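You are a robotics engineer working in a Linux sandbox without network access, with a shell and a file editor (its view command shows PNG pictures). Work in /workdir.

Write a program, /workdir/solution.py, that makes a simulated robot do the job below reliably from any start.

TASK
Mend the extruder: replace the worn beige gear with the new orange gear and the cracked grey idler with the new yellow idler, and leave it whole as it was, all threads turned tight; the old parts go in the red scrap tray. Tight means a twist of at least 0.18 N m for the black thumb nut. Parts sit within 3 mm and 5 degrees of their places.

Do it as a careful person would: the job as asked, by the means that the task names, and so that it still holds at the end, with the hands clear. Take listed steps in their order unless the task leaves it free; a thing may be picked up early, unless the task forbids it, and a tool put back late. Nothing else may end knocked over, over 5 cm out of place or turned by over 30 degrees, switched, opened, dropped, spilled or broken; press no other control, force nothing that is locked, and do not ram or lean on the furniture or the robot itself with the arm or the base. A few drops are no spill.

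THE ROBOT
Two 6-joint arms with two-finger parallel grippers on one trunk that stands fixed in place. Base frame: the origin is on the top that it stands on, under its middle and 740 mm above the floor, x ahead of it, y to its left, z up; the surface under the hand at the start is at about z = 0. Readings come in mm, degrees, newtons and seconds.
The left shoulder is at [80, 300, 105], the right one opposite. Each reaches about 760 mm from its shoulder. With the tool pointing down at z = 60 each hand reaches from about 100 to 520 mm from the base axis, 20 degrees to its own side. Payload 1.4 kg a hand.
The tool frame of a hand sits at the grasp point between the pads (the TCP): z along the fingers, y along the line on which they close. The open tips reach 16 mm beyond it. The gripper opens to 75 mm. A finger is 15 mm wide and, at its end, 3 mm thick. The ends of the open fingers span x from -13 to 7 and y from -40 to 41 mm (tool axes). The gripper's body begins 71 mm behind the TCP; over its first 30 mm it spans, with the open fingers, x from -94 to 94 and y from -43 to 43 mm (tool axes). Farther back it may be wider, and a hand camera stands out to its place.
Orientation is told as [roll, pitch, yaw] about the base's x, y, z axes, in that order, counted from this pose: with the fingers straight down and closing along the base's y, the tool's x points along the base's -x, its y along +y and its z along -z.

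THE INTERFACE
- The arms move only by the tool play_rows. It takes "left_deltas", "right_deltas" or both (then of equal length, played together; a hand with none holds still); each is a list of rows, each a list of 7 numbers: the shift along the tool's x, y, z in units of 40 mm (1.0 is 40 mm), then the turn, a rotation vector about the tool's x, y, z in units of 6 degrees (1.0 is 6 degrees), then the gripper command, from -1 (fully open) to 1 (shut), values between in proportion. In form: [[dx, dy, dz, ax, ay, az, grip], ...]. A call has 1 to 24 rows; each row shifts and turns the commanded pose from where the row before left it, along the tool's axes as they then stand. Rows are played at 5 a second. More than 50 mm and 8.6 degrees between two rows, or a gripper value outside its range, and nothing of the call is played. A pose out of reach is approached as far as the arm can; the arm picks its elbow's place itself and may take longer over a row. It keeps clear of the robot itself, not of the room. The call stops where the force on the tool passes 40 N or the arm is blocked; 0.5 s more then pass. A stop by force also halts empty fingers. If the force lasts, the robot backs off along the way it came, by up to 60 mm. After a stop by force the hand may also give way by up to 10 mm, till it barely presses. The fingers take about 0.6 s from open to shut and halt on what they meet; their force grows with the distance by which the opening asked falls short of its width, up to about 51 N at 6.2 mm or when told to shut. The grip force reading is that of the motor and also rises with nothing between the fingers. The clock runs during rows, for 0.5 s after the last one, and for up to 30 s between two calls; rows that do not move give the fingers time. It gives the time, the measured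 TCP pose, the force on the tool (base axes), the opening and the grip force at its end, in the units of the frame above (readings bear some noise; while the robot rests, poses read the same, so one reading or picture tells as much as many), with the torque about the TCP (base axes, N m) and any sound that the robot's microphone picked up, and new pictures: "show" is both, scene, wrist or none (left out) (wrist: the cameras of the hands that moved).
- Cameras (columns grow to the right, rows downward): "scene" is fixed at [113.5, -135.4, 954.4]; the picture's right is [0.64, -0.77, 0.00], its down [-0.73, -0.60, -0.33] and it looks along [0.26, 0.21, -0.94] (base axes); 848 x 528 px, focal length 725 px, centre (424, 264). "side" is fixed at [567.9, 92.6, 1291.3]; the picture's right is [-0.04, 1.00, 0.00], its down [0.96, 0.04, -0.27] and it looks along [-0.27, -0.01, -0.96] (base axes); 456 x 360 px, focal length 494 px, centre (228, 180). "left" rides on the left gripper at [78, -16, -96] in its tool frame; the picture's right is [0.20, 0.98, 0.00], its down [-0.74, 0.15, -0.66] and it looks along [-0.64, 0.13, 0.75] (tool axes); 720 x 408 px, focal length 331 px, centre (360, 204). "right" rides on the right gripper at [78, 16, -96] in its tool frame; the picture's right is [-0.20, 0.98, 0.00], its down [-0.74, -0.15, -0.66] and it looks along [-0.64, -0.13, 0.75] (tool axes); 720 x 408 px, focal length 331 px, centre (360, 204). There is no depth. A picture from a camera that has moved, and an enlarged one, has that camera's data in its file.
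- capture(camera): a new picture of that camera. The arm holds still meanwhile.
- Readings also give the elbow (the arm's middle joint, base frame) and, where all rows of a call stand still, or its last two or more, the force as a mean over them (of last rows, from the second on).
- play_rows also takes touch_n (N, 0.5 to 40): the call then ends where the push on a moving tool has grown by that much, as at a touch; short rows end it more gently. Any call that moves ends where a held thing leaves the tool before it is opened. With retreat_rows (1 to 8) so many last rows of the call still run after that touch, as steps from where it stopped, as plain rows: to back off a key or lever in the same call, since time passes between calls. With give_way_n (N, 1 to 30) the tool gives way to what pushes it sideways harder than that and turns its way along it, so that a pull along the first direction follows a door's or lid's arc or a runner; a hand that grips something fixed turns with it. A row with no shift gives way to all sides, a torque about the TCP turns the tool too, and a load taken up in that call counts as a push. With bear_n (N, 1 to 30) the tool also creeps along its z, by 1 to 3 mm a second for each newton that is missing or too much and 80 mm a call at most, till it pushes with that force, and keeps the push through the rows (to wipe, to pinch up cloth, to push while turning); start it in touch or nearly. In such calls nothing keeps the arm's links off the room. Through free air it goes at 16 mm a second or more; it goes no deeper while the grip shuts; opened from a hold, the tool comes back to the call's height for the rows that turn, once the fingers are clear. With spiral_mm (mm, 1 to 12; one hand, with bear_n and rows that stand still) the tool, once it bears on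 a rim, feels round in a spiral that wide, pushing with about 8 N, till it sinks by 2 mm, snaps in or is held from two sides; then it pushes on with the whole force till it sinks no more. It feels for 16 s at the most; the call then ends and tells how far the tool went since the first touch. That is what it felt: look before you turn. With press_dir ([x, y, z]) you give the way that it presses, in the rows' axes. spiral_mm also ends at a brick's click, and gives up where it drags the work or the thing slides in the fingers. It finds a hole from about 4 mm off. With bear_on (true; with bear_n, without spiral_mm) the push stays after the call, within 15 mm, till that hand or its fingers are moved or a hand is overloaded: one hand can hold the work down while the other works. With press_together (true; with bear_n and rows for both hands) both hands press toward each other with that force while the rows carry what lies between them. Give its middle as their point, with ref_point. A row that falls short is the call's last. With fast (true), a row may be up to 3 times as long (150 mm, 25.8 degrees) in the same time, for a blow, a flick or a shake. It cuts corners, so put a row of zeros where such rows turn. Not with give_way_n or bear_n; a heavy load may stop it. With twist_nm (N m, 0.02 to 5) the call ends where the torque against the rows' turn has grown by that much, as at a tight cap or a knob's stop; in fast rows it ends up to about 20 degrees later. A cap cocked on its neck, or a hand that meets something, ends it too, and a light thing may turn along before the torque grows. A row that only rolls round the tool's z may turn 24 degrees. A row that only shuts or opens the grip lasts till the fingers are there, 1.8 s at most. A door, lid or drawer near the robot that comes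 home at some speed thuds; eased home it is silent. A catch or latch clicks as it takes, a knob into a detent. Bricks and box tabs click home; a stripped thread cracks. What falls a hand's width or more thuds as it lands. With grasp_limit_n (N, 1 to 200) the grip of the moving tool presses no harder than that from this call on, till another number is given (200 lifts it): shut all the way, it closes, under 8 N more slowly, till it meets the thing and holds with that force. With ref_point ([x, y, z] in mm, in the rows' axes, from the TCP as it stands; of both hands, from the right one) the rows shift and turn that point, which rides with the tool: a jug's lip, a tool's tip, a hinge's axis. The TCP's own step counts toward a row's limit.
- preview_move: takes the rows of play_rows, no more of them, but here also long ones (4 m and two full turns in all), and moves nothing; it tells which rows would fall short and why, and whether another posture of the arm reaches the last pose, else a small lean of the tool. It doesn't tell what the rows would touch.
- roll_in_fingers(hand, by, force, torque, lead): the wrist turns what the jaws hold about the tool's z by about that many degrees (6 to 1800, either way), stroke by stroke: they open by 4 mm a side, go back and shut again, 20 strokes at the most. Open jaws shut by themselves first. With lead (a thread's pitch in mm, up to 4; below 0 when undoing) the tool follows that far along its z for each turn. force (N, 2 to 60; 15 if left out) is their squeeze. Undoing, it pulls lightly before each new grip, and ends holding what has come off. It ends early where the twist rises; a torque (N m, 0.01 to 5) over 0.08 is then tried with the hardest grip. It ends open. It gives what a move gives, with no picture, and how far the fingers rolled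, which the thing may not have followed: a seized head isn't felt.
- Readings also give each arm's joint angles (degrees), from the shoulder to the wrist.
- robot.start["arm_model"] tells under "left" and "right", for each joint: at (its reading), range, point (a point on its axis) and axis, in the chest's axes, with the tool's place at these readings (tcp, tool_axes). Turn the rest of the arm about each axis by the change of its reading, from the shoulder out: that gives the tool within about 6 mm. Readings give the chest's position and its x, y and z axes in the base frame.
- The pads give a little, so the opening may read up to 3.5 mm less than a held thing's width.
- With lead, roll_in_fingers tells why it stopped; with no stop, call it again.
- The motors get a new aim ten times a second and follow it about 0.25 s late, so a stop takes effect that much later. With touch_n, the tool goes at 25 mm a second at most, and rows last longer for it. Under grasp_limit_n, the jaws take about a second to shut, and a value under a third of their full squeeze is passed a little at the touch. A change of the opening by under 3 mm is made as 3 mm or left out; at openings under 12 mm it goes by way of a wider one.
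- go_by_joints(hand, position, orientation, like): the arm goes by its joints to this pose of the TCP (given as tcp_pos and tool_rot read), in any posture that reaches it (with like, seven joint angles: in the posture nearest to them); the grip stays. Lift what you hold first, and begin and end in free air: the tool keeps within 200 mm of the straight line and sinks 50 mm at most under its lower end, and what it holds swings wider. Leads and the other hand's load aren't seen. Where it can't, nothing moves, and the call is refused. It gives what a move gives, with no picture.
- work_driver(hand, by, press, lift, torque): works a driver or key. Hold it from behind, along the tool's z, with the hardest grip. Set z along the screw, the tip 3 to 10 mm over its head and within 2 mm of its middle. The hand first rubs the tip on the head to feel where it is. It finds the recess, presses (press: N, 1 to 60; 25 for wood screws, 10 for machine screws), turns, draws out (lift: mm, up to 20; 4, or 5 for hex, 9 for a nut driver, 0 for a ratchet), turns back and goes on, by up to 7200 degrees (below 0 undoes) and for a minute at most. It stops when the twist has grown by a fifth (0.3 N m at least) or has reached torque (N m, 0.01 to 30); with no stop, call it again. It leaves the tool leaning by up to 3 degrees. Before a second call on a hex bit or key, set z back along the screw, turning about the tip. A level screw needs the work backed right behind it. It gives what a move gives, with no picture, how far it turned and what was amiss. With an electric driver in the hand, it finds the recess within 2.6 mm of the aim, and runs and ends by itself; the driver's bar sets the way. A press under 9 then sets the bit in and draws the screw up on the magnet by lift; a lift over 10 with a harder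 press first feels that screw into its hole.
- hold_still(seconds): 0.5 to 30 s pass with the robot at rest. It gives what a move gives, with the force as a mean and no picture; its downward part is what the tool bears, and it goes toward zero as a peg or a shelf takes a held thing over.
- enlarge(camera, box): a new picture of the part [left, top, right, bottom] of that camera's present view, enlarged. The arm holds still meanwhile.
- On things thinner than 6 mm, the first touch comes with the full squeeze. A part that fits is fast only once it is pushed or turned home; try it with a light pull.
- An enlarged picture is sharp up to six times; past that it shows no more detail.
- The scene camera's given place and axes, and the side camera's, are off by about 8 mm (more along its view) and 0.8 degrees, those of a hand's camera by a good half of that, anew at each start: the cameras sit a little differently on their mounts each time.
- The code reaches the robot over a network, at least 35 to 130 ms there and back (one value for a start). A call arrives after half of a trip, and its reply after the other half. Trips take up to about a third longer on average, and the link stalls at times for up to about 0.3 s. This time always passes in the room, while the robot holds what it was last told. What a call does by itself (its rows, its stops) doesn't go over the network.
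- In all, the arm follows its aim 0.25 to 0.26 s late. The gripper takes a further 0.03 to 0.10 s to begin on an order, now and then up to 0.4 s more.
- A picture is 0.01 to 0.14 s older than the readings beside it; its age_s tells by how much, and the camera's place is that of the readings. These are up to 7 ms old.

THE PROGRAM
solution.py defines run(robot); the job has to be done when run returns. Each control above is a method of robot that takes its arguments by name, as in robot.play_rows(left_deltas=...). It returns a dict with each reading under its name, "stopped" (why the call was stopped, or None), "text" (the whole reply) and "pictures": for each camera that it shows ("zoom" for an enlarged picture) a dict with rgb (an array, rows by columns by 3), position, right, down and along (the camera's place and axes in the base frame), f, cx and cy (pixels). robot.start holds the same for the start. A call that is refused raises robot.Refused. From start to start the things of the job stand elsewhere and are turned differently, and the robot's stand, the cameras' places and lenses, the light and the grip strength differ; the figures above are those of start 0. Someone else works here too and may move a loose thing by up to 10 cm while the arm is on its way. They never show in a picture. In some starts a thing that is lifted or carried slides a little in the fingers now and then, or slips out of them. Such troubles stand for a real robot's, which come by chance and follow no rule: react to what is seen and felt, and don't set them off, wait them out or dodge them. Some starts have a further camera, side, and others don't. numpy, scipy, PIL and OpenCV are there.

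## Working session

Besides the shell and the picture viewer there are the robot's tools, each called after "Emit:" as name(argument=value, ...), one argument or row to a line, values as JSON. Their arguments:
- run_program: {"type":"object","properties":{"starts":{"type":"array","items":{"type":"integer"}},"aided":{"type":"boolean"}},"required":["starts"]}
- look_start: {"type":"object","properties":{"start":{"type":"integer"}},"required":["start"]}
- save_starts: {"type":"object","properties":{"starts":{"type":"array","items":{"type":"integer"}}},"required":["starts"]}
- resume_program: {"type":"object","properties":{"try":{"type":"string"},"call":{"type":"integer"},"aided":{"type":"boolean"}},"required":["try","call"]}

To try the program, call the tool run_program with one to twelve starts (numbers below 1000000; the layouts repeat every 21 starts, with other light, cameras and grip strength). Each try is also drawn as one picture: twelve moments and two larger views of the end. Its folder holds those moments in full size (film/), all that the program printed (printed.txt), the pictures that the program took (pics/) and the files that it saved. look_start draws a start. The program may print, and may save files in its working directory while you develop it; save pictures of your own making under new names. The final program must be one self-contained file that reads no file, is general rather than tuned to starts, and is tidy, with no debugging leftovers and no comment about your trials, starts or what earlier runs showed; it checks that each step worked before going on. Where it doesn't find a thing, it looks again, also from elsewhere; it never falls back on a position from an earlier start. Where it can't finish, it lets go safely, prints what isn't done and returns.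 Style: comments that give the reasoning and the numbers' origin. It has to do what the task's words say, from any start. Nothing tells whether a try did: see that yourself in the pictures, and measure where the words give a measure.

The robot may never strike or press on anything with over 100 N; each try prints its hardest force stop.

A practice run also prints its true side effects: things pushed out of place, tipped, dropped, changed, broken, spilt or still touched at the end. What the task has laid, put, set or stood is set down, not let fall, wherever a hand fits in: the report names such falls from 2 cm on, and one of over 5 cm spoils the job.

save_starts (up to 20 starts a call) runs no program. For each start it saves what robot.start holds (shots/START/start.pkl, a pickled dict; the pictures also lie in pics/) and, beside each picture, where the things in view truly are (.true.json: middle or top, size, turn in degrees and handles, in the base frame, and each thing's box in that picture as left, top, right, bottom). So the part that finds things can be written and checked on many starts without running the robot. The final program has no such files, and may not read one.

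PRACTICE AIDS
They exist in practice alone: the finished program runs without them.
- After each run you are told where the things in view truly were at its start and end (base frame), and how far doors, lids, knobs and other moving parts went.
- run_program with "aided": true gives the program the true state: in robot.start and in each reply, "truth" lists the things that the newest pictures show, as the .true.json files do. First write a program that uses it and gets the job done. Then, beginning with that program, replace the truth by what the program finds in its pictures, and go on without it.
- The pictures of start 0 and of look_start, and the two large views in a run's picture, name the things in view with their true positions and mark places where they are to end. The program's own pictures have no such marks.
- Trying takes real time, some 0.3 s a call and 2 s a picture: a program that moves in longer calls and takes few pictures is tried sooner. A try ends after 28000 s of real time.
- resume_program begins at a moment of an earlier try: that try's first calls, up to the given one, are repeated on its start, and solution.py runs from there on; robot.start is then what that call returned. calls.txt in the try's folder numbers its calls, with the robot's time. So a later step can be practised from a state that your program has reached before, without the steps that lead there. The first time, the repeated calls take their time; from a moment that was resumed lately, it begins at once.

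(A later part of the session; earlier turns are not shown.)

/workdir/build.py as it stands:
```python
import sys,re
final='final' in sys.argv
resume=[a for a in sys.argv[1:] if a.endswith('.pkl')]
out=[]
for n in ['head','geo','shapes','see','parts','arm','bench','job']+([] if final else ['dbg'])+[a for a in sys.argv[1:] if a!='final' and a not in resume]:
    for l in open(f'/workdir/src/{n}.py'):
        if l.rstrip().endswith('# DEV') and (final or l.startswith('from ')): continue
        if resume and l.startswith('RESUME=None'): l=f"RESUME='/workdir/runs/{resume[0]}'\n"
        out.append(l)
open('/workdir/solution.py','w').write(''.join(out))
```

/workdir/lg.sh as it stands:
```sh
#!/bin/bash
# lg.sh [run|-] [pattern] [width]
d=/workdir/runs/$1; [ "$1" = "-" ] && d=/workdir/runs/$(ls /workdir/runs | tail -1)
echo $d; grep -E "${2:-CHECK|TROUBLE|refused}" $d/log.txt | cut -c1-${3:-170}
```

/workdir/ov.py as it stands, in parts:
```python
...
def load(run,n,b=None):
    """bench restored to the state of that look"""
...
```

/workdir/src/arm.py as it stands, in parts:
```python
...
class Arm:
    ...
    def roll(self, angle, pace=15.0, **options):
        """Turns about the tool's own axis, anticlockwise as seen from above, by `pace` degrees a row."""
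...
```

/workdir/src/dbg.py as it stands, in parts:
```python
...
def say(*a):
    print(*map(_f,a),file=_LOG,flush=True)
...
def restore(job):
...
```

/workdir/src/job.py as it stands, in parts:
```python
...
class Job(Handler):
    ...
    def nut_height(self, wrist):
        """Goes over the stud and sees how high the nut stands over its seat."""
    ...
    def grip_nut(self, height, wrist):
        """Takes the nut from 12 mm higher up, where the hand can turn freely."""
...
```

```bash
cd /workdir && ./lg.sh 025_start5 "CHECK|wind|seated|at nut|torque|aside" 150 | tail -28; cat > src/exp.py <<'EOF'
def run(robot):
    class P:
        start=pickle.load(open('/workdir/runs/024_start5/start.pkl','rb')); Refused=robot.Refused
        def __getattr__(s,k): return getattr(robot,k)
    job=restore(Job(P())); arm=job.arm
    h=job.nut_height(-60); job.grip_nut(h,-60)
    for k in range(24):
        arm.roll(3,1.5); say('UNDO',arm.aim[5],arm.q[5],arm.reply['left_ft_torque'][2])
EOF
ls runs/025_start5/ck*; tail -3 runs/025_start5/calls.txt
```

```text
/workdir/runs/025_start5
CHECKPOINT call 348 t 543.90 stack ['new gear', 'new idler'] held cover real 369.56
  seated cover [ 0.07 -0.22 -0.04 -0.3  -0.13 -0.11]
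CHECKPOINT call 367 t 570.30 stack ['new gear', 'new idler', 'cover'] held None real 395.57
CHECKPOINT call 394 t 603.50 stack ['new gear', 'new idler', 'cover'] held thumb nut real 416.36
  seated thumb nut [-0.15 -0.48  4.85  0.05  0.12  0.  ]
CHECKPOINT call 408 t 621.70 stack ['new gear', 'new idler', 'cover', 'thumb nut'] held None real 431.61
  seated thumb nut [-0.05  0.82  4.83 -0.49 -0.3  -0.  ]
  at nut 4.82 [-0.77 -1.56 -0.98  0.29 -0.13 -0.05]
  at nut 4.26 [ 0.23 -0.8  -0.83 -0.01 -0.21 -0.25]
  at nut 3.69 [ 0.46 -1.07 -1.79  0.39 -0.12 -0.05]
  at nut 3.13 [ 0.42 -0.55 -1.47  0.29 -0.11 -0.15]
  at nut 2.57 [ 0.23 -0.8  -2.04  0.19 -0.12 -0.05]
  at nut 2.01 [-0.04 -1.68 -1.76  0.29 -0.21 -0.25]
  at nut 1.44 [-0.17 -0.72 -1.12  0.19 -0.13  0.05]
  at nut 0.88 [-0.37 -1.07 -2.27  0.49 -0.22 -0.05]
  at nut 0.32 [-0.24 -0.29 -1.58 -0.01 -0.22 -0.15]
  at nut -0.25 [-0.37 -1.72 -1.44  0.19 -0.12 -0.15]
  play 23 [-10.66  10.69 -13.33   1.12   0.57 110.94] [1.2, 0.6, 2.9] -0.34 23.20 stopped in row 12 (left hand): the torque grew by the amount asked; 
  wind 10.82 0.05 93.94 22.90
  wind 10.61 0.25 93.83 22.90
  wind 9.70 0.54 93.84 22.90
  seated thumb nut [ 0.05 -0.08 -0.5  -0.35  0.81 -0.  ]
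CHECKPOINT call 502 t 823.60 stack ['new gear', 'new idler', 'cover', 'thumb nut'] held None real 589.04
runs/025_start5/ck348.pkl
runs/025_start5/ck367.pkl
runs/025_start5/ck394.pkl
runs/025_start5/ck408.pkl
runs/025_start5/ck502.pkl
503 825.3 s play_rows
504 826.1 s go_by_joints
505 829.0 s play_rows
```

```bash
cd /workdir && python3 build.py 025_start5/ck502.pkl exp
```

```text
(no output)
```

Emit:
resume_program(
  try="025_start5",
  call=502,
)

```text
start 5: the program ran to its end; ended at 869 s after 35 calls; force stops 0; side effects: ext nut is still touched; picture: runs/026_start5/film.png
truly, at the start (base frame, mm): orange gear middle [237.0, 359.0, 21.0], turned 38.0 degrees; yellow idler middle [199.0, 130.0, 6.0], turned 175.0 degrees; extruder cover middle [280.0, 120.0, 84.0], turned -90.0 degrees; black thumb nut middle [280.0, 130.0, 94.0], turned -90.0 degrees; worn beige gear middle [280.0, 130.0, 67.0], turned -90.0 degrees; cracked grey idler middle [280.0, 155.0, 73.0], turned -90.0 degrees; red scrap tray top [295.0, -28.0, 4.0], turned -90.0 degrees; fan bridge middle [425.0, -330.0, 23.0], turned -90.0 degrees; bridge rest middle [425.0, -330.0, 6.0], turned -90.0 degrees; spares board middle [304.0, 317.0, 11.0], turned -102.0 degrees; stepper driver middle [340.0, -178.0, 18.0], turned -90.0 degrees; controller leaflet middle [579.0, -330.0, 133.0], turned -90.0 degrees; stepper driver middle [290.0, -178.0, 18.0], turned -90.0 degrees; stepper driver middle [340.0, -126.0, 18.0], turned -90.0 degrees; driver holder middle [290.0, -152.0, 6.0], turned -90.0 degrees; stepper driver middle [290.0, -126.0, 18.0], turned -90.0 degrees
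truly, at the end (base frame, mm): orange gear middle [280.0, 130.0, 67.0], turned -58.0 degrees; yellow idler middle [280.0, 155.0, 73.0], turned -90.0 degrees; extruder cover middle [280.0, 120.0, 84.0], turned -90.0 degrees; black thumb nut middle [280.0, 130.0, 95.0], turned -111.0 degrees; worn beige gear middle [256.0, -38.0, 16.0], turned -85.0 degrees; cracked grey idler middle [320.0, -20.0, 10.0], turned -90.0 degrees; red scrap tray top [295.0, -28.0, 4.0], turned -90.0 degrees; motor pinion middle [280.0, 95.0, 60.0], turned to -0.0 degrees (shut 0.0, open 360.0); fan bridge middle [425.0, -330.0, 23.0], turned -90.0 degrees; bridge rest middle [425.0, -330.0, 6.0], turned -90.0 degrees; stepper driver middle [340.0, -178.0, 18.0], turned -90.0 degrees; controller leaflet middle [579.0, -330.0, 133.0], turned -90.0 degrees; stepper driver middle [290.0, -178.0, 18.0], turned -90.0 degrees; red scrap tray middle [295.0, -28.0, 12.0], turned -90.0 degrees; stepper driver middle [340.0, -126.0, 18.0], turned -90.0 degrees; driver holder middle [290.0, -152.0, 6.0], turned -90.0 degrees
truly, parts that move: motor pinion turns from 0 (shut) to 360 (open) degrees: -0 at the start, -0 to -0 on the way, -0 at the end
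```

```bash
cd /workdir && ./lg.sh - UNDO | tr '\n' '|'
```

```text
/workdir/runs/026_start5|UNDO -50.20 -52.93 -0.32|UNDO -47.48 -51.29 -0.48|UNDO -44.77 -48.33 -0.43|UNDO -42.08 -45.59 -0.42|UNDO -39.39 -42.75 -0.37|UNDO -36.72 -39.66 -0.33|UNDO -34.06 -36.39 -0.26|UNDO -31.40 -33.62 -0.20|UNDO -28.76 -30.60 -0.12|UNDO -26.12 -27.50 -0.11|UNDO -23.49 -24.85 -0.12|UNDO -20.87 -22.17 -0.11|UNDO -18.25 -19.47 -0.09|UNDO -15.63 -16.83 -0.14|UNDO -13.03 -14.22 -0.09|UNDO -10.42 -11.46 -0.10|UNDO -7.82 -8.89 -0.10|UNDO -5.22 -6.38 -0.08|UNDO -2.62 -3.67 -0.09|UNDO -0.02 -1.05 -0.11|UNDO 2.58 1.61 -0.10|UNDO 5.18 3.97 -0.12|UNDO 7.78 6.68 -0.10|UNDO 10.38 9.25 -0.12|
```

```bash
cd /workdir && python3 build.py
```

```text
(no output)
```

Emit:
run_program(
  starts=[8,9,10,11,12,13,14,15,16,17,18,19],
)

```text
start 8: the program ran to its end; ended at 870 s after 541 calls; force stops 0; side effects: none; picture: runs/027_start8/film.png
truly, at the start (base frame, mm): orange gear middle [252.0, 313.0, 17.0], turned 34.0 degrees; yellow idler middle [177.0, 200.0, 16.0], turned -65.0 degrees; extruder cover middle [230.0, 70.0, 84.0], turned -90.0 degrees; black thumb nut middle [230.0, 80.0, 94.0], turned -90.0 degrees; worn beige gear middle [230.0, 80.0, 67.0], turned -90.0 degrees; cracked grey idler middle [230.0, 105.0, 73.0], turned -90.0 degrees; red scrap tray top [245.0, -78.0, 4.0], turned -90.0 degrees; fan bridge middle [375.0, -380.0, 23.0], turned -90.0 degrees; bridge rest middle [375.0, -380.0, 6.0], turned -90.0 degrees; controller leaflet middle [529.0, -380.0, 133.0], turned -90.0 degrees; stepper driver middle [290.0, -228.0, 18.0], turned -90.0 degrees; stepper driver middle [290.0, -176.0, 18.0], turned -90.0 degrees; extruder leaflet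 middle [529.0, 145.0, 133.0], turned -86.0 degrees; stepper driver middle [240.0, -228.0, 18.0], turned -90.0 degrees; spares board middle [225.0, 236.0, 11.0], turned -78.0 degrees; driver holder middle [240.0, -202.0, 6.0], turned -90.0 degrees
truly, at the end (base frame, mm): orange gear middle [230.0, 80.0, 67.0], turned -164.0 degrees; yellow idler middle [230.0, 105.0, 73.0], turned -90.0 degrees; extruder cover middle [230.0, 70.0, 84.0], turned -90.0 degrees; black thumb nut middle [230.0, 80.0, 94.0], turned -167.0 degrees; worn beige gear middle [195.0, -74.0, 16.0], turned -5.0 degrees; cracked grey idler middle [267.0, -72.0, 10.0], turned -89.0 degrees; red scrap tray top [245.0, -78.0, 4.0], turned -90.0 degrees; fan bridge middle [375.0, -380.0, 23.0], turned -90.0 degrees; bridge rest middle [375.0, -380.0, 6.0], turned -90.0 degrees; controller leaflet middle [529.0, -380.0, 133.0], turned -90.0 degrees; stepper driver middle [290.0, -228.0, 18.0], turned -90.0 degrees; stepper driver middle [290.0, -176.0, 18.0], turned -90.0 degrees; stepper driver middle [240.0, -228.0, 18.0], turned -90.0 degrees; driver holder middle [240.0, -202.0, 6.0], turned -90.0 degrees; stepper driver middle [240.0, -176.0, 18.0], turned -90.0 degrees; spares board middle [225.0, 236.0, 11.0], turned -78.0 degrees
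truly, parts that move: motor pinion turns from 0 (shut) to 360 (open) degrees: 0 at the start, 0 to 0 on the way, 0 at the end
Trouble: the new gear is not where it was
Done.

start 9: the program ran to its end; ended at 962 s after 576 calls; force stops 0; side effects: none; picture: runs/027_start9/film.png
truly, at the start (base frame, mm): orange gear middle [323.0, 378.0, 12.0], turned 75.0 degrees; yellow idler middle [128.0, 164.0, 6.0], turned -61.0 degrees; extruder cover middle [280.0, 120.0, 84.0], turned -90.0 degrees; black thumb nut middle [280.0, 130.0, 94.0], turned -90.0 degrees; worn beige gear middle [280.0, 130.0, 67.0], turned -90.0 degrees; cracked grey idler middle [280.0, 155.0, 73.0], turned -90.0 degrees; red scrap tray top [295.0, -28.0, 4.0], turned -90.0 degrees; fan bridge middle [425.0, -330.0, 23.0], turned -90.0 degrees; bridge rest middle [425.0, -330.0, 6.0], turned -90.0 degrees; spares board middle [295.0, 280.0, 11.0], turned -90.0 degrees; stepper driver middle [340.0, -178.0, 18.0], turned -90.0 degrees; controller leaflet middle [579.0, -330.0, 133.0], turned -90.0 degrees; stepper driver middle [290.0, -178.0, 18.0], turned -90.0 degrees; extruder leaflet middle [592.0, 246.0, 133.0], turned -97.0 degrees; stepper driver middle [340.0, -126.0, 18.0], turned -90.0 degrees; driver holder middle [290.0, -152.0, 6.0], turned -90.0 degrees
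truly, at the end (base frame, mm): orange gear middle [280.0, 130.0, 67.0], turned 67.0 degrees; yellow idler middle [280.0, 155.0, 73.0], turned -90.0 degrees; extruder cover middle [280.0, 120.0, 84.0], turned -90.0 degrees; black thumb nut middle [280.0, 130.0, 95.0], turned 1.0 degrees; worn beige gear middle [255.0, -36.0, 16.0], turned -84.0 degrees; cracked grey idler middle [319.0, -19.0, 10.0], turned -90.0 degrees; red scrap tray top [295.0, -28.0, 4.0], turned -90.0 degrees; fan bridge middle [425.0, -330.0, 23.0], turned -90.0 degrees; bridge rest middle [425.0, -330.0, 6.0], turned -90.0 degrees; stepper driver middle [340.0, -178.0, 18.0], turned -90.0 degrees; controller leaflet middle [579.0, -330.0, 133.0], turned -90.0 degrees; stepper driver middle [290.0, -178.0, 18.0], turned -90.0 degrees; stepper driver middle [340.0, -126.0, 18.0], turned -90.0 degrees; driver holder middle [290.0, -152.0, 6.0], turned -90.0 degrees; stepper driver middle [290.0, -126.0, 18.0], turned -90.0 degrees; steel thumb nut middle [235.0, -178.0, 13.0], turned -90.0 degrees
truly, parts that move: motor pinion turns from 0 (shut) to 360 (open) degrees: 0 at the start, 0 to 0.3 on the way, 0.3 at the end
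Trouble: the arm was stopped (out of reach)
Done.

start 10: the program ran to its end; ended at 1048 s after 632 calls; force stops 0; side effects: none; picture: runs/027_start10/film.png
truly, at the start (base frame, mm): orange gear middle [148.0, 130.0, 12.0], turned -5.0 degrees; yellow idler middle [420.0, 172.0, 6.0], turned 68.0 degrees; extruder cover middle [280.0, 120.0, 84.0], turned -90.0 degrees; black thumb nut middle [280.0, 130.0, 94.0], turned -90.0 degrees; worn beige gear middle [280.0, 130.0, 67.0], turned -90.0 degrees; cracked grey idler middle [280.0, 155.0, 73.0], turned -90.0 degrees; red scrap tray top [295.0, -28.0, 4.0], turned -90.0 degrees; fan bridge middle [425.0, -330.0, 23.0], turned -90.0 degrees; bridge rest middle [425.0, -330.0, 6.0], turned -90.0 degrees; stepper driver middle [340.0, -178.0, 18.0], turned -90.0 degrees; controller leaflet middle [579.0, -330.0, 133.0], turned -90.0 degrees; stepper driver middle [290.0, -178.0, 18.0], turned -90.0 degrees; stepper driver middle [340.0, -126.0, 18.0], turned -90.0 degrees; extruder leaflet middle [596.0, 214.0, 133.0], turned -85.0 degrees; spares board middle [226.0, 247.0, 11.0], turned -63.0 degrees; driver holder middle [290.0, -152.0, 6.0], turned -90.0 degrees
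truly, at the end (base frame, mm): orange gear middle [280.0, 130.0, 67.0], turned 46.0 degrees; yellow idler middle [280.0, 155.0, 73.0], turned -90.0 degrees; extruder cover middle [280.0, 120.0, 84.0], turned -90.0 degrees; black thumb nut middle [280.0, 130.0, 94.0], turned 166.0 degrees; worn beige gear middle [257.0, -30.0, 16.0], turned -95.0 degrees; cracked grey idler middle [334.0, -19.0, 10.0], turned -59.0 degrees; red scrap tray top [295.0, -28.0, 4.0], turned -90.0 degrees; fan bridge middle [425.0, -330.0, 23.0], turned -90.0 degrees; bridge rest middle [425.0, -330.0, 6.0], turned -90.0 degrees; stepper driver middle [340.0, -178.0, 18.0], turned -90.0 degrees; controller leaflet middle [579.0, -330.0, 133.0], turned -90.0 degrees; stepper driver middle [290.0, -178.0, 18.0], turned -90.0 degrees; stepper driver middle [340.0, -126.0, 18.0], turned -90.0 degrees; motor pinion middle [280.0, 95.0, 60.0], turned to 0.0 degrees (shut 0.0, open 360.0); driver holder middle [290.0, -152.0, 6.0], turned -90.0 degrees; stepper driver middle [290.0, -126.0, 18.0], turned -90.0 degrees
truly, parts that move: motor pinion turns from 0 (shut) to 360 (open) degrees: 0 at the start, 0 to 0 on the way, 0 at the end
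Trouble: it slipped out of the fingers
Done.

start 11: the program ran to its end; ended at 990 s after 612 calls; force stops 0; side effects: none; picture: runs/027_start11/film.png
truly, at the start (base frame, mm): orange gear middle [184.0, 184.0, 12.0], turned 14.0 degrees; yellow idler middle [365.0, 323.0, 11.0], turned 44.0 degrees; extruder cover middle [280.0, 120.0, 84.0], turned -90.0 degrees; black thumb nut middle [280.0, 130.0, 94.0], turned -90.0 degrees; worn beige gear middle [280.0, 130.0, 67.0], turned -90.0 degrees; cracked grey idler middle [280.0, 155.0, 73.0], turned -90.0 degrees; red scrap tray top [295.0, -28.0, 4.0], turned -90.0 degrees; fan bridge middle [425.0, -330.0, 23.0], turned -90.0 degrees; bridge rest middle [425.0, -330.0, 6.0], turned -90.0 degrees; stepper driver middle [340.0, -178.0, 18.0], turned -90.0 degrees; controller leaflet middle [579.0, -330.0, 133.0], turned -90.0 degrees; spares board middle [256.0, 317.0, 11.0], turned -87.0 degrees; stepper driver middle [290.0, -178.0, 18.0], turned -90.0 degrees; stepper driver middle [340.0, -126.0, 18.0], turned -90.0 degrees; driver holder middle [290.0, -152.0, 6.0], turned -90.0 degrees; extruder leaflet middle [603.0, 218.0, 133.0], turned -87.0 degrees
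truly, at the end (base frame, mm): orange gear middle [280.0, 130.0, 67.0], turned -153.0 degrees; yellow idler middle [280.0, 155.0, 73.0], turned -90.0 degrees; extruder cover middle [280.0, 120.0, 84.0], turned -90.0 degrees; black thumb nut middle [280.0, 130.0, 94.0], turned -136.0 degrees; worn beige gear middle [250.0, -18.0, 16.0], turned -66.0 degrees; cracked grey idler middle [317.0, -36.0, 10.0], turned -90.0 degrees; red scrap tray top [291.0, -29.0, 4.0], turned -90.0 degrees; fan bridge middle [425.0, -330.0, 23.0], turned -90.0 degrees; bridge rest middle [425.0, -330.0, 6.0], turned -90.0 degrees; stepper driver middle [340.0, -178.0, 18.0], turned -90.0 degrees; controller leaflet middle [579.0, -330.0, 133.0], turned -90.0 degrees; stepper driver middle [290.0, -178.0, 18.0], turned -90.0 degrees; stepper driver middle [340.0, -126.0, 18.0], turned -90.0 degrees; motor pinion middle [280.0, 95.0, 60.0], turned to 0.0 degrees (shut 0.0, open 360.0); driver holder middle [290.0, -152.0, 6.0], turned -90.0 degrees; stepper driver middle [290.0, -126.0, 18.0], turned -90.0 degrees
truly, parts that move: motor pinion turns from 0 (shut) to 360 (open) degrees: 0 at the start, 0 to 0 on the way, 0 at the end
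Trouble: it slipped out of the fingers
Done.

start 12: the program ran to its end; ended at 831 s after 506 calls; force stops 0; side effects: none; picture: runs/027_start12/film.png
truly, at the start (base frame, mm): orange gear middle [311.0, 130.0, 12.0], turned 160.0 degrees; yellow idler middle [259.0, 324.0, 10.0], turned 63.0 degrees; extruder cover middle [230.0, 70.0, 84.0], turned -90.0 degrees; black thumb nut middle [230.0, 80.0, 94.0], turned -90.0 degrees; worn beige gear middle [230.0, 80.0, 67.0], turned -90.0 degrees; cracked grey idler middle [230.0, 105.0, 73.0], turned -90.0 degrees; red scrap tray top [245.0, -78.0, 4.0], turned -90.0 degrees; fan bridge middle [375.0, -380.0, 23.0], turned -90.0 degrees; bridge rest middle [375.0, -380.0, 6.0], turned -90.0 degrees; controller leaflet middle [529.0, -380.0, 133.0], turned -90.0 degrees; stepper driver middle [290.0, -228.0, 18.0], turned -90.0 degrees; stepper driver middle [290.0, -176.0, 18.0], turned -90.0 degrees; stepper driver middle [240.0, -228.0, 18.0], turned -90.0 degrees; spares board middle [230.0, 275.0, 11.0], turned -117.0 degrees; driver holder middle [240.0, -202.0, 6.0], turned -90.0 degrees; stepper driver middle [240.0, -176.0, 18.0], turned -90.0 degrees
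truly, at the end (base frame, mm): orange gear middle [230.0, 80.0, 67.0], turned 90.0 degrees; yellow idler middle [230.0, 105.0, 73.0], turned -90.0 degrees; extruder cover middle [230.0, 70.0, 84.0], turned -90.0 degrees; black thumb nut middle [230.0, 80.0, 95.0], turned -122.0 degrees; worn beige gear middle [204.0, -72.0, 16.0], turned -94.0 degrees; cracked grey idler middle [272.0, -71.0, 10.0], turned -91.0 degrees; red scrap tray top [245.0, -78.0, 4.0], turned -90.0 degrees; fan bridge middle [375.0, -380.0, 23.0], turned -90.0 degrees; bridge rest middle [375.0, -380.0, 6.0], turned -90.0 degrees; controller leaflet middle [529.0, -380.0, 133.0], turned -90.0 degrees; stepper driver middle [290.0, -228.0, 18.0], turned -90.0 degrees; stepper driver middle [290.0, -176.0, 18.0], turned -90.0 degrees; stepper driver middle [240.0, -228.0, 18.0], turned -90.0 degrees; driver holder middle [240.0, -202.0, 6.0], turned -90.0 degrees; stepper driver middle [240.0, -176.0, 18.0], turned -90.0 degrees; motor pinion middle [230.0, 45.0, 60.0], turned to 0.0 degrees (shut 0.0, open 360.0)
truly, parts that move: motor pinion turns from 0 (shut) to 360 (open) degrees: 0 at the start, 0 to 0 on the way, 0 at the end
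Done.

start 13: the program ran to its end; ended at 854 s after 508 calls; force stops 0; side effects: none; picture: runs/027_start13/film.png
truly, at the start (base frame, mm): orange gear middle [349.0, 72.0, 16.0], turned 167.0 degrees; yellow idler middle [229.0, 372.0, 6.0], turned 73.0 degrees; extruder cover middle [280.0, 120.0, 84.0], turned -90.0 degrees; black thumb nut middle [280.0, 130.0, 94.0], turned -90.0 degrees; worn beige gear middle [280.0, 130.0, 67.0], turned -90.0 degrees; cracked grey idler middle [280.0, 155.0, 73.0], turned -90.0 degrees; red scrap tray top [295.0, -28.0, 4.0], turned -90.0 degrees; fan bridge middle [425.0, -330.0, 23.0], turned -90.0 degrees; bridge rest middle [425.0, -330.0, 6.0], turned -90.0 degrees; spares board middle [295.0, 280.0, 11.0], turned -90.0 degrees; stepper driver middle [340.0, -178.0, 18.0], turned -90.0 degrees; controller leaflet middle [579.0, -330.0, 133.0], turned -90.0 degrees; stepper driver middle [290.0, -178.0, 18.0], turned -90.0 degrees; stepper driver middle [340.0, -126.0, 18.0], turned -90.0 degrees; driver holder middle [290.0, -152.0, 6.0], turned -90.0 degrees; stepper driver middle [290.0, -126.0, 18.0], turned -90.0 degrees
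truly, at the end (base frame, mm): orange gear middle [280.0, 130.0, 67.0], turned 121.0 degrees; yellow idler middle [280.0, 155.0, 73.0], turned -90.0 degrees; extruder cover middle [281.0, 120.0, 84.0], turned -89.0 degrees; black thumb nut middle [280.0, 130.0, 95.0], turned -172.0 degrees; worn beige gear middle [255.0, -19.0, 16.0], turned -155.0 degrees; cracked grey idler middle [321.0, -37.0, 10.0], turned -91.0 degrees; red scrap tray top [295.0, -28.0, 4.0], turned -90.0 degrees; fan bridge middle [425.0, -330.0, 23.0], turned -90.0 degrees; bridge rest middle [425.0, -330.0, 6.0], turned -90.0 degrees; stepper driver middle [340.0, -178.0, 18.0], turned -90.0 degrees; controller leaflet middle [579.0, -330.0, 133.0], turned -90.0 degrees; stepper driver middle [290.0, -178.0, 18.0], turned -90.0 degrees; stepper driver middle [340.0, -126.0, 18.0], turned -90.0 degrees; driver holder middle [290.0, -152.0, 6.0], turned -90.0 degrees; motor pinion middle [280.0, 95.0, 60.0], turned to 0.0 degrees (shut 0.0, open 360.0); stepper driver middle [290.0, -126.0, 18.0], turned -90.0 degrees
truly, parts that move: motor pinion turns from 0 (shut) to 360 (open) degrees: 0 at the start, 0 to 0 on the way, 0 at the end
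Done.

start 14: the program ran to its end; ended at 398 s after 237 calls; force stops 0; side effects: none; picture: runs/027_start14/film.png
truly, at the start (base frame, mm): orange gear middle [162.0, 228.0, 12.0], turned 31.0 degrees; yellow idler middle [330.0, 397.0, 6.0], turned -84.0 degrees; extruder cover middle [280.0, 120.0, 84.0], turned -90.0 degrees; black thumb nut middle [280.0, 130.0, 94.0], turned -90.0 degrees; worn beige gear middle [280.0, 130.0, 67.0], turned -90.0 degrees; cracked grey idler middle [280.0, 155.0, 73.0], turned -90.0 degrees; red scrap tray top [295.0, -28.0, 4.0], turned -90.0 degrees; fan bridge middle [425.0, -330.0, 23.0], turned -90.0 degrees; bridge rest middle [425.0, -330.0, 6.0], turned -90.0 degrees; spares board middle [295.0, 280.0, 11.0], turned -90.0 degrees; stepper driver middle [340.0, -178.0, 18.0], turned -90.0 degrees; controller leaflet middle [579.0, -330.0, 133.0], turned -90.0 degrees; stepper driver middle [290.0, -178.0, 18.0], turned -90.0 degrees; stepper driver middle [340.0, -126.0, 18.0], turned -90.0 degrees; driver holder middle [290.0, -152.0, 6.0], turned -90.0 degrees; extruder leaflet middle [578.0, 157.0, 133.0], turned -91.0 degrees
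truly, at the end (base frame, mm): orange gear middle [162.0, 228.0, 12.0], turned 31.0 degrees; yellow idler middle [330.0, 397.0, 6.0], turned -84.0 degrees; extruder cover middle [88.0, 114.0, 4.0], turned -30.0 degrees; black thumb nut middle [179.0, 73.0, 7.0], turned 45.0 degrees; worn beige gear middle [244.0, -29.0, 16.0], turned -26.0 degrees; cracked grey idler middle [316.0, -23.0, 10.0], turned -93.0 degrees; red scrap tray top [295.0, -28.0, 4.0], turned -90.0 degrees; fan bridge middle [425.0, -330.0, 23.0], turned -90.0 degrees; bridge rest middle [425.0, -330.0, 6.0], turned -90.0 degrees; stepper driver middle [340.0, -178.0, 18.0], turned -90.0 degrees; controller leaflet middle [579.0, -330.0, 133.0], turned -90.0 degrees; stepper driver middle [290.0, -178.0, 18.0], turned -90.0 degrees; motor pinion middle [280.0, 95.0, 60.0], turned to 0.0 degrees (shut 0.0, open 360.0); stepper driver middle [340.0, -126.0, 18.0], turned -90.0 degrees; driver holder middle [290.0, -152.0, 6.0], turned -90.0 degrees; stepper driver middle [290.0, -126.0, 18.0], turned -90.0 degrees
truly, parts that move: motor pinion turns from 0 (shut) to 360 (open) degrees: 0 at the start, 0 to 0 on the way, 0 at the end
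Trouble: a place is out of reach
Trouble: a place is out of reach
Trouble: a place is out of reach
Trouble: a place is out of reach
Trouble: a place is out of reach
Not done: the new gear is not fitted; the new idler is not fitted; the cover is not fitted; the thumb nut is not fitted; the thumb nut is not tight

start 15: the program ran to its end; ended at 813 s after 496 calls; force stops 0; side effects: none; picture: runs/027_start15/film.png
truly, at the start (base frame, mm): orange gear middle [140.0, 513.0, 21.0], turned 155.0 degrees; yellow idler middle [375.0, 331.0, 6.0], turned -174.0 degrees; extruder cover middle [280.0, 320.0, 84.0], turned -90.0 degrees; black thumb nut middle [280.0, 330.0, 94.0], turned -90.0 degrees; worn beige gear middle [280.0, 330.0, 67.0], turned -90.0 degrees; cracked grey idler middle [280.0, 355.0, 73.0], turned -90.0 degrees; red scrap tray top [295.0, 172.0, 4.0], turned -90.0 degrees; black terminal plug middle [354.0, -308.0, 18.0], turned -90.0 degrees; motor pinion middle [280.0, 295.0, 60.0], turned to 0.0 degrees (shut 0.0, open 360.0); green terminal plug middle [312.0, -282.0, 18.0], turned -90.0 degrees; orange terminal plug middle [312.0, -334.0, 18.0], turned -90.0 degrees; plug holder middle [290.0, -308.0, 8.0], turned -90.0 degrees; grey relay middle [268.0, -282.0, 23.0], turned -90.0 degrees; memory stick middle [268.0, -334.0, 28.0], turned -90.0 degrees; red scrap tray middle [295.0, 172.0, 12.0], turned -90.0 degrees; fan bridge middle [425.0, -130.0, 23.0], turned -90.0 degrees
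truly, at the end (base frame, mm): orange gear middle [280.0, 330.0, 67.0], turned -38.0 degrees; yellow idler middle [280.0, 355.0, 73.0], turned -90.0 degrees; extruder cover middle [280.0, 320.0, 84.0], turned -90.0 degrees; black thumb nut middle [280.0, 330.0, 95.0], turned 162.0 degrees; worn beige gear middle [245.0, 169.0, 16.0], turned -5.0 degrees; cracked grey idler middle [315.0, 180.0, 10.0], turned -90.0 degrees; red scrap tray top [294.0, 170.0, 4.0], turned -89.0 degrees; black terminal plug middle [354.0, -308.0, 18.0], turned -90.0 degrees; green terminal plug middle [312.0, -282.0, 18.0], turned -90.0 degrees; orange terminal plug middle [312.0, -334.0, 18.0], turned -90.0 degrees; plug holder middle [290.0, -308.0, 8.0], turned -90.0 degrees; grey relay middle [268.0, -282.0, 23.0], turned -90.0 degrees; memory stick middle [268.0, -334.0, 28.0], turned -90.0 degrees; fan bridge middle [425.0, -130.0, 23.0], turned -90.0 degrees; red fuse middle [228.0, -282.0, 16.0], turned -90.0 degrees; blue fuse middle [228.0, -334.0, 16.0], turned -90.0 degrees
truly, parts that move: motor pinion turns from 0 (shut) to 360 (open) degrees: 0 at the start, -0.2 to 0.1 on the way, 0.1 at the end
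Done.

start 16: the program ran to its end; ended at 384 s after 322 calls; force stops 0; side effects: ext cover is still touched; picture: runs/027_start16/film.png
truly, at the start (base frame, mm): orange gear middle [145.0, 188.0, 12.0], turned -65.0 degrees; yellow idler middle [110.0, 80.0, 6.0], turned 106.0 degrees; extruder cover middle [230.0, 70.0, 84.0], turned -90.0 degrees; black thumb nut middle [230.0, 80.0, 94.0], turned -90.0 degrees; worn beige gear middle [230.0, 80.0, 67.0], turned -90.0 degrees; cracked grey idler middle [230.0, 105.0, 73.0], turned -90.0 degrees; red scrap tray top [245.0, -78.0, 4.0], turned -90.0 degrees; fan bridge middle [375.0, -380.0, 23.0], turned -90.0 degrees; bridge rest middle [375.0, -380.0, 6.0], turned -90.0 degrees; controller leaflet middle [529.0, -380.0, 133.0], turned -90.0 degrees; stepper driver middle [290.0, -228.0, 18.0], turned -90.0 degrees; spares board middle [259.0, 241.0, 11.0], turned -87.0 degrees; stepper driver middle [290.0, -176.0, 18.0], turned -90.0 degrees; stepper driver middle [240.0, -228.0, 18.0], turned -90.0 degrees; extruder leaflet middle [542.0, 151.0, 133.0], turned -83.0 degrees; driver holder middle [240.0, -202.0, 6.0], turned -90.0 degrees
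truly, at the end (base frame, mm): orange gear middle [145.0, 188.0, 12.0], turned -65.0 degrees; yellow idler middle [110.0, 80.0, 6.0], turned 106.0 degrees; extruder cover middle [228.0, 72.0, 141.0], turned -90.0 degrees; black thumb nut middle [386.0, 169.0, 7.0], turned -88.0 degrees; worn beige gear middle [230.0, 80.0, 67.0], turned -90.0 degrees; cracked grey idler middle [230.0, 105.0, 73.0], turned -90.0 degrees; red scrap tray top [245.0, -78.0, 4.0], turned -90.0 degrees; motor pinion middle [230.0, 45.0, 60.0], turned to 0.0 degrees (shut 0.0, open 360.0); fan bridge middle [375.0, -380.0, 23.0], turned -90.0 degrees; bridge rest middle [375.0, -380.0, 6.0], turned -90.0 degrees; controller leaflet middle [529.0, -380.0, 133.0], turned -90.0 degrees; stepper driver middle [290.0, -228.0, 18.0], turned -90.0 degrees; stepper driver middle [290.0, -176.0, 18.0], turned -90.0 degrees; stepper driver middle [240.0, -228.0, 18.0], turned -90.0 degrees; spares board middle [259.0, 241.0, 11.0], turned -87.0 degrees; driver holder middle [240.0, -202.0, 6.0], turned -90.0 degrees
truly, parts that move: motor pinion turns from 0 (shut) to 360 (open) degrees: 0 at the start, 0 to 0 on the way, 0 at the end
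Trouble: there is no room to lay the cover down
Trouble: there is no room to lay the cover down
Trouble: there is no room to lay the cover down
Trouble: there is no room to lay the cover down
Trouble: there is no room to lay the cover down
Trouble: there is no room to lay the cover down
Not done: the old idler is not in the scrap tray; the old gear is not in the scrap tray; the new gear is not fitted; the new idler is not fitted; the cover is not fitted; the thumb nut is not fitted; the thumb nut is not tight

start 17: the program ran to its end; ended at 887 s after 544 calls; force stops 0; side effects: none; picture: runs/027_start17/film.png
truly, at the start (base frame, mm): orange gear middle [287.0, 409.0, 19.0], turned 106.0 degrees; yellow idler middle [124.0, 496.0, 6.0], turned 10.0 degrees; extruder cover middle [280.0, 320.0, 84.0], turned -90.0 degrees; black thumb nut middle [280.0, 330.0, 94.0], turned -90.0 degrees; worn beige gear middle [280.0, 330.0, 67.0], turned -90.0 degrees; cracked grey idler middle [280.0, 355.0, 73.0], turned -90.0 degrees; red scrap tray top [295.0, 172.0, 4.0], turned -90.0 degrees; black terminal plug middle [354.0, -308.0, 18.0], turned -90.0 degrees; motor pinion middle [280.0, 295.0, 60.0], turned to 0.0 degrees (shut 0.0, open 360.0); green terminal plug middle [312.0, -282.0, 18.0], turned -90.0 degrees; orange terminal plug middle [312.0, -334.0, 18.0], turned -90.0 degrees; plug holder middle [290.0, -308.0, 8.0], turned -90.0 degrees; grey relay middle [268.0, -282.0, 23.0], turned -90.0 degrees; memory stick middle [268.0, -334.0, 28.0], turned -90.0 degrees; red scrap tray middle [295.0, 172.0, 12.0], turned -90.0 degrees; fan bridge middle [425.0, -130.0, 23.0], turned -90.0 degrees
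truly, at the end (base frame, mm): orange gear middle [280.0, 330.0, 67.0], turned -78.0 degrees; yellow idler middle [280.0, 355.0, 73.0], turned -90.0 degrees; extruder cover middle [280.0, 320.0, 84.0], turned -90.0 degrees; black thumb nut middle [280.0, 330.0, 95.0], turned 101.0 degrees; worn beige gear middle [246.0, 173.0, 16.0], turned -25.0 degrees; cracked grey idler middle [317.0, 180.0, 10.0], turned -90.0 degrees; red scrap tray top [295.0, 172.0, 4.0], turned -90.0 degrees; black terminal plug middle [354.0, -308.0, 18.0], turned -90.0 degrees; green terminal plug middle [312.0, -282.0, 18.0], turned -90.0 degrees; orange terminal plug middle [312.0, -334.0, 18.0], turned -90.0 degrees; plug holder middle [290.0, -308.0, 8.0], turned -90.0 degrees; grey relay middle [268.0, -282.0, 23.0], turned -90.0 degrees; memory stick middle [268.0, -334.0, 28.0], turned -90.0 degrees; motor pinion middle [280.0, 295.0, 60.0], turned to 0.0 degrees (shut 0.0, open 360.0); fan bridge middle [425.0, -130.0, 23.0], turned -90.0 degrees; red fuse middle [228.0, -282.0, 16.0], turned -90.0 degrees
truly, parts that move: motor pinion turns from 0 (shut) to 360 (open) degrees: 0 at the start, 0 to 0 on the way, 0 at the end
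Trouble: the cover is not where it was
Trouble: the cover is not where it was
Done.

start 18: the program ran to its end; ended at 1116 s after 757 calls; force stops 0; side effects: none; picture: runs/027_start18/film.png
truly, at the start (base frame, mm): orange gear middle [248.0, 175.0, 17.0], turned 91.0 degrees; yellow idler middle [254.0, 285.0, 14.0], turned 42.0 degrees; extruder cover middle [230.0, 70.0, 84.0], turned -90.0 degrees; black thumb nut middle [230.0, 80.0, 94.0], turned -90.0 degrees; worn beige gear middle [230.0, 80.0, 67.0], turned -90.0 degrees; cracked grey idler middle [230.0, 105.0, 73.0], turned -90.0 degrees; red scrap tray top [245.0, -78.0, 4.0], turned -90.0 degrees; fan bridge middle [375.0, -380.0, 23.0], turned -90.0 degrees; bridge rest middle [375.0, -380.0, 6.0], turned -90.0 degrees; controller leaflet middle [529.0, -380.0, 133.0], turned -90.0 degrees; stepper driver middle [290.0, -228.0, 18.0], turned -90.0 degrees; spares board middle [281.0, 278.0, 11.0], turned -55.0 degrees; stepper driver middle [290.0, -176.0, 18.0], turned -90.0 degrees; stepper driver middle [240.0, -228.0, 18.0], turned -90.0 degrees; driver holder middle [240.0, -202.0, 6.0], turned -90.0 degrees; stepper driver middle [240.0, -176.0, 18.0], turned -90.0 degrees
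truly, at the end (base frame, mm): orange gear middle [230.0, 80.0, 67.0], turned -58.0 degrees; yellow idler middle [230.0, 105.0, 73.0], turned -90.0 degrees; extruder cover middle [229.0, 70.0, 84.0], turned -90.0 degrees; black thumb nut middle [141.0, 55.0, 7.0], turned -157.0 degrees; worn beige gear middle [202.0, -80.0, 16.0], turned -95.0 degrees; cracked grey idler middle [282.0, -77.0, 10.0], turned -90.0 degrees; red scrap tray top [245.0, -78.0, 4.0], turned -90.0 degrees; fan bridge middle [375.0, -380.0, 23.0], turned -90.0 degrees; bridge rest middle [375.0, -380.0, 6.0], turned -90.0 degrees; controller leaflet middle [529.0, -380.0, 133.0], turned -90.0 degrees; stepper driver middle [290.0, -228.0, 18.0], turned -90.0 degrees; stepper driver middle [290.0, -176.0, 18.0], turned -90.0 degrees; motor pinion middle [230.0, 45.0, 60.0], turned to 0.0 degrees (shut 0.0, open 360.0); stepper driver middle [240.0, -228.0, 18.0], turned -90.0 degrees; driver holder middle [240.0, -202.0, 6.0], turned -90.0 degrees; stepper driver middle [240.0, -176.0, 18.0], turned -90.0 degrees
truly, parts that move: motor pinion turns from 0 (shut) to 360 (open) degrees: 0 at the start, 0 to 0 on the way, 0 at the end
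Trouble: the thumb nut was not found
Trouble: the thumb nut was not found
Trouble: the thumb nut was not found
Trouble: the thumb nut was not found
Trouble: the thumb nut was not found
Not done: the thumb nut is not fitted; the thumb nut is not tight

start 19: the program ran to its end; ended at 819 s after 505 calls; force stops 0; side effects: none; picture: runs/027_start19/film.png
truly, at the start (base frame, mm): orange gear middle [196.0, 359.0, 17.0], turned 68.0 degrees; yellow idler middle [295.0, 358.0, 11.0], turned 65.0 degrees; extruder cover middle [230.0, 120.0, 84.0], turned -90.0 degrees; black thumb nut middle [230.0, 130.0, 94.0], turned -90.0 degrees; worn beige gear middle [230.0, 130.0, 67.0], turned -90.0 degrees; cracked grey idler middle [230.0, 155.0, 73.0], turned -90.0 degrees; red scrap tray top [245.0, -28.0, 4.0], turned -90.0 degrees; fan bridge middle [375.0, -330.0, 23.0], turned -90.0 degrees; bridge rest middle [375.0, -330.0, 6.0], turned -90.0 degrees; controller leaflet middle [529.0, -330.0, 133.0], turned -90.0 degrees; extruder leaflet middle [529.0, 237.0, 133.0], turned -91.0 degrees; spares board middle [296.0, 297.0, 11.0], turned -90.0 degrees; stepper driver middle [290.0, -178.0, 18.0], turned -90.0 degrees; stepper driver middle [240.0, -178.0, 18.0], turned -90.0 degrees; stepper driver middle [290.0, -126.0, 18.0], turned -90.0 degrees; driver holder middle [240.0, -152.0, 6.0], turned -90.0 degrees
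truly, at the end (base frame, mm): orange gear middle [230.0, 130.0, 67.0], turned -46.0 degrees; yellow idler middle [230.0, 155.0, 73.0], turned -90.0 degrees; extruder cover middle [230.0, 120.0, 84.0], turned -90.0 degrees; black thumb nut middle [230.0, 130.0, 95.0], turned -138.0 degrees; worn beige gear middle [204.0, -36.0, 16.0], turned -95.0 degrees; cracked grey idler middle [267.0, -17.0, 10.0], turned -90.0 degrees; red scrap tray top [245.0, -28.0, 4.0], turned -90.0 degrees; fan bridge middle [375.0, -330.0, 23.0], turned -90.0 degrees; bridge rest middle [375.0, -330.0, 6.0], turned -90.0 degrees; controller leaflet middle [529.0, -330.0, 133.0], turned -90.0 degrees; stepper driver middle [290.0, -178.0, 18.0], turned -90.0 degrees; motor pinion middle [230.0, 95.0, 60.0], turned to -0.7 degrees (shut 0.0, open 360.0); stepper driver middle [240.0, -178.0, 18.0], turned -90.0 degrees; stepper driver middle [290.0, -126.0, 18.0], turned -90.0 degrees; driver holder middle [240.0, -152.0, 6.0], turned -90.0 degrees; stepper driver middle [240.0, -126.0, 18.0], turned -90.0 degrees
truly, parts that move: motor pinion turns from 0 (shut) to 360 (open) degrees: 0 at the start, -0.7 to 0 on the way, -0.7 at the end
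Trouble: the new gear is not where it was
Done.
```

```bash
cd /workdir; for s in 9 10 11 14 18; do echo == $s; grep -B9 -A12 -m1 TROUBLE runs/027_start$s/log.txt | grep -v "  fit\|resync" | cut -c1-210; done
```

```text
== 9
  preview [158.94 178.98  11.2 ] [ 24.8  -26.56 148.34  57.28  75.36  48.8 ] left hand would fall short: row 14, 17 (row 14: the arm would meet the robot's body; short by 6.0 mm and 0.0 degrees; another posture
  preview [146.06 167.64  14.81] [ 53.78  -7.71 133.62  63.29  81.72 -13.77] left hand would fall short: row 12, 13, 14, 15, 16, 17, 18, 19 (row 12: the arm would meet the robot's body; short by 8.0 mm and 0.0 
  preview [155.3  177.27  12.71] [ 42.24 -37.3  150.64  58.02  92.05  66.51] left hand would fall short: row 12, 13, 14, 15, 16, 17, 18, 19 (row 12: the arm would meet the robot's body; short by 44.0 mm and 0.0
  preview [129.2  162.83  14.51] [ 76.72 -37.27 150.44  59.32  84.64 -79.67] left hand would fall short: row 12, 13, 14, 15, 16, 17, 18, 19 (row 12: the arm would meet the robot's body; short by 45.0 mm and 0.0
  play 3 [-0.16  0.63  0.74 -0.55 -0.67 -0.43] [1.3, 0.8, -3.3] -0.09 74.60 None 
  play 25 [ 0.4   0.27 -0.5  -0.48  0.75 -0.84] [3.0, -2.2, 3.1] -0.05 74.60 None 
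  play 25 [ 0.34  0.24 -0.46 -0.49  0.68 -0.59] [0.6, -1.9, 2.4] -0.09 74.60 None 
  play 7 [-0.23 -0.03 -2.68  3.38  0.01 -0.65] [2.6, -2.3, 1.2] -0.02 74.60 None left hand out of reach, approached as far as the arm can: row 6 (row 6: the arm would meet the robot's body; short by 9.0 mm and 
TROUBLE the arm was stopped (out of reach)
CHECKPOINT call 298 t 491.10 stack ['new gear'] held None real 388.82
  play 7 [ 0.65 -0.1   1.99 -2.09  0.73  1.25] [0.1, -0.4, -3.3] 0.01 74.60 None 
  play 12 [-0.55 -0.28  1.1  -0.55 -0.71  0.53] [-0.8, 4.1, -3.9] 0.04 74.60 None 
  play 1 [-0.59 -0.29  1.1  -0.55 -0.71  0.49] [-1.9, 4.3, -3.9] 0.09 74.60 None 
  play 2 [-0.59 -0.29  1.1  -0.55 -0.71  0.49] [-0.8, 3.5, -4.3] 0.07 74.60 None 
  play 10 [-0.48 -0.59 -0.49  0.38 -0.31 -0.46] [2.0, 1.2, 1.5] -0.04 74.60 None 
LOOK 32 t 501.90 tcp [147.02 164.84 133.16]
== 10
  play 8 [-0.21  0.24  0.23 -0.9  -0.67 -0.33] [3.8, 3.6, 3.7] 0.02 65.30 None 
LOOK 20 t 327.00 tcp [ 49.51 561.46 243.17]
  play 9 [-0.33  0.13  0.71 -0.56 -0.89  0.05] [-2.1, -1.3, -4.8] -0.04 65.30 None 
LOOK 21 t 329.50 tcp [179.86 529.45 240.69]
  play 9 [ 0.11  0.14  0.73 -0.34 -0.69  0.59] [-2.5, 0.5, -4.9] -0.01 65.30 None 
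LOOK 22 t 332.00 tcp [278.39 437.2  240.53]
  play 9 [-0.19  0.33  0.55 -0.19 -0.86  0.56] [-0.6, 2.2, -3.2] 0.07 65.30 None 
LOOK 23 t 334.60 tcp [318.07 310.44 240.35]
  play 9 [-0.2   0.24  0.12 -0.2  -0.89  0.57] [1.3, 0.5, -0.5] -0.06 0.00 stopped in row 8 (left hand): the held thing left the tool; the commanded pose is now the measured one heard: thud | stopped in row 8 (
TROUBLE it slipped out of the fingers
CHECKPOINT call 187 t 336.70 stack ['old gear'] held old idler real 300.74
  play 2 [-0.07  0.05 -0.01 -0.    0.1   0.01] [-0.2, -0.3, -0.3] 0.04 16.00 None 
  play 6 [-0.33 -0.74  0.07  0.17  0.81 -0.78] [-0.6, 1.6, 2.0] -0.03 16.00 None 
  play 3 [-0.38 -0.24 -0.5   0.64 -0.09 -0.48] [2.2, -1.2, 2.6] -0.06 16.00 None 
  play 2 [-0.28 -0.2  -0.15  0.18 -0.02 -0.48] [2.8, -1.1, 1.7] -0.08 36.00 None 
  play 10 [-0.47 -0.44 -0.44  0.32 -0.51 -0.65] [3.2, -0.1, 2.5] -0.07 36.00 None 
  miss [-1.19  2.42 -4.9  -1.17 -0.63  0.03]
  play 10 [-0.29 -0.86 -0.12  0.15 -0.64 -0.38] [0.7, 1.2, 1.6] -0.07 36.00 None 
  miss [-0.9  -0.57 -2.4  -0.57 -0.54 -0.08]
LOOK 24 t 347.30 tcp [271.04 124.2  111.2 ]
  learn [ 1.07  0.58 -0.17  0.2  -0.12  0.24] -> [ 0.11  0.37 -0.7   2.67 -1.97 -2.4   0.37 -0.05] [271.11 124.97   0.3 ]
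== 11
  seated cover [-0.02  0.05  0.22  0.01 -0.12 -0.  ]
  play 20 [-0.27 -0.98 -0.44  0.37 -0.51 -0.61] [0.6, 0.5, 2.3] -0.04 44.20 None 
  grasp miss 0.43 [-0.48 -0.5  -0.43 -0.27 -0.11  0.24]
  play 2 [-0.28 -0.98 -0.44  0.3  -0.43 -0.42] [-0.7, 1.8, 1.9] -0.08 27.20 None 
  width 27.20
  play 11 [-0.37 -0.39  0.98 -1.   -0.44 -0.43] [-2.0, 3.1, -2.8] -0.07 27.20 None 
  play 4 [-0.54 -0.61  1.03 -0.62 -0.52 -0.6 ] [1.6, 0.6, -0.3] 0.02 0.00 stopped in row 4 (left hand): the held thing left the tool; the commanded pose is now the measured one stopped in row 4 (left hand): the
TROUBLE it slipped out of the fingers
CHECKPOINT call 139 t 264.10 stack ['old gear', 'old idler'] held cover real 242.43
  play 2 [-0.04  0.01 -0.01  0.    0.    0.06] [-0.3, 0.1, 0.1] 0.00 16.00 None 
  play 2 [ 0.5   1.19 -0.75  0.62 -0.04  0.76] [2.8, -5.2, 2.6] 0.08 16.00 None 
  play 2 [ 0.14  0.34 -0.53  0.74 -0.51  0.29] [2.3, -2.4, 1.5] 0.05 16.00 None 
  play 2 [ 0.1   0.32 -0.45  0.54 -0.51  0.25] [1.0, -2.8, 2.8] 0.06 75.00 None 
  play 10 [-0.38 -0.56 -0.43  0.49 -0.48 -0.42] [1.4, 0.4, 2.3] -0.02 75.00 None 
  miss [ 0.36 -0.64  1.3   0.12  0.29 -0.08]
LOOK 15 t 271.30 tcp [270.34 161.41 109.89]
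  learn [ 1.03  1.01 -0.29 -0.   -0.21  0.13] -> [ 0.1  -0.09 -0.1   2.68  0.36 -2.56  0.38 -0.01] [270.54 130.82   0.27]
== 14
  play 4 [-0.37 -0.99 -1.94  2.75 -0.36 -0.4 ] [3.6, -4.8, 10.1] -0.07 19.00 None 
  set down 9.06 -0.98
  play 3 [-0.38 -0.61 -0.97  1.4  -0.36 -0.41] [3.7, -3.8, 6.1] -0.06 19.00 None 
  play 2 [-0.37 -0.54 -0.95  1.37 -0.27 -0.39] [3.6, -3.7, 5.5] -0.04 35.00 None 
  play 8 [-0.15  0.72  1.03 -0.71 -0.23 -0.46] [-0.4, 2.2, -2.2] -0.06 35.00 None 
LOOK 24 t 390.50 tcp [234.66 -25.4   40.82]
  scrapped 0.76 [-50.23  -0.99  17.67]
CHECKPOINT call 234 t 390.50 stack [] held None real 327.66
TROUBLE a place is out of reach
CHECKPOINT call 234 t 390.50 stack [] held None real 327.81
  play 9 [-0.17  0.72  0.03 -0.19 -0.   -0.44] [5.0, -6.4, 2.6] -0.07 35.00 None 
TROUBLE a place is out of reach
CHECKPOINT call 236 t 394.20 stack [] held None real 329.63
TROUBLE a place is out of reach
CHECKPOINT call 236 t 394.20 stack [] held None real 329.78
TROUBLE a place is out of reach
CHECKPOINT call 236 t 394.20 stack [] held None real 329.98
TROUBLE a place is out of reach
  play 14 [ 0.35  0.35 -0.88  0.24 -0.83  1.05] [-0.9, -2.2, 3.5] 0.04 35.00 None 
== 18
LOOK 67 t 699.60 tcp [ 37.46 510.42 232.48]
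sight thumb nut 0.88 [134.34  55.22   2.57] [-0.06  2.  ]
  play 33 [-34.4   -6.79   3.08   1.42   3.79 -18.57] [-3.2, 3.2, -4.0] -0.02 3.60 None 
  play 33 [-0.32 -0.45  0.97  0.47  0.58 -0.57] [-0.4, 5.6, -4.2] -0.08 3.60 None 
  play 1 [-0.32 -0.45  0.97  0.47  0.58 -0.57] [-0.7, 4.3, -3.2] -0.10 3.60 None 
  play 2 [-0.34 -0.45  0.91  0.31  0.53 -0.49] [-0.7, 3.5, -1.5] -0.06 74.50 None 
  play 10 [-0.42 -0.77 -0.28  0.19 -0.36 -0.78] [0.9, 0.4, 2.6] -0.09 74.50 None 
LOOK 68 t 712.90 tcp [134.35  56.28 133.08]
down on thumb nut 0 None None
TROUBLE the thumb nut was not found
CHECKPOINT call 466 t 712.90 stack ['new gear', 'new idler', 'cover'] held None real 568.45
  play 3 [-0.52 -0.66  1.55 -1.15 -0.43 -0.88] [-1.2, 6.7, -4.3] -0.03 74.50 None 
  play 14 [-0.28  0.67  0.61 -0.44 -0.9   0.97] [1.6, -1.5, -2.0] 0.03 74.50 None 
  play 2 [-0.29  0.52  0.7  -0.55 -0.88  0.52] [0.8, -0.4, -3.0] 0.06 2.90 None 
  play 3 [-0.51  0.54  0.54 -0.4  -0.8   0.42] [1.1, 1.1, -4.4] 0.04 2.90 None 
LOOK 69 t 721.20 tcp [200.65  79.61 239.8 ]
  play 9 [ 0.29  0.19  1.19 -0.35 -0.63  0.33] [-0.6, -1.1, -2.8] 0.03 2.90 None 
LOOK 70 t 723.70 tcp [288.87 178.4  238.33]
  play 9 [ 0.72  0.08  1.25 -0.28 -0.42 -0.01] [-0.7, -0.7, -2.3] -0.05 2.90 None 
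LOOK 71 t 726.10 tcp [318.77 308.   238.81]
  play 9 [ 0.32 -0.1   0.97 -0.4  -0.04 -0.44] [-1.7, -0.8, -3.8] -0.02 2.90 None 
```

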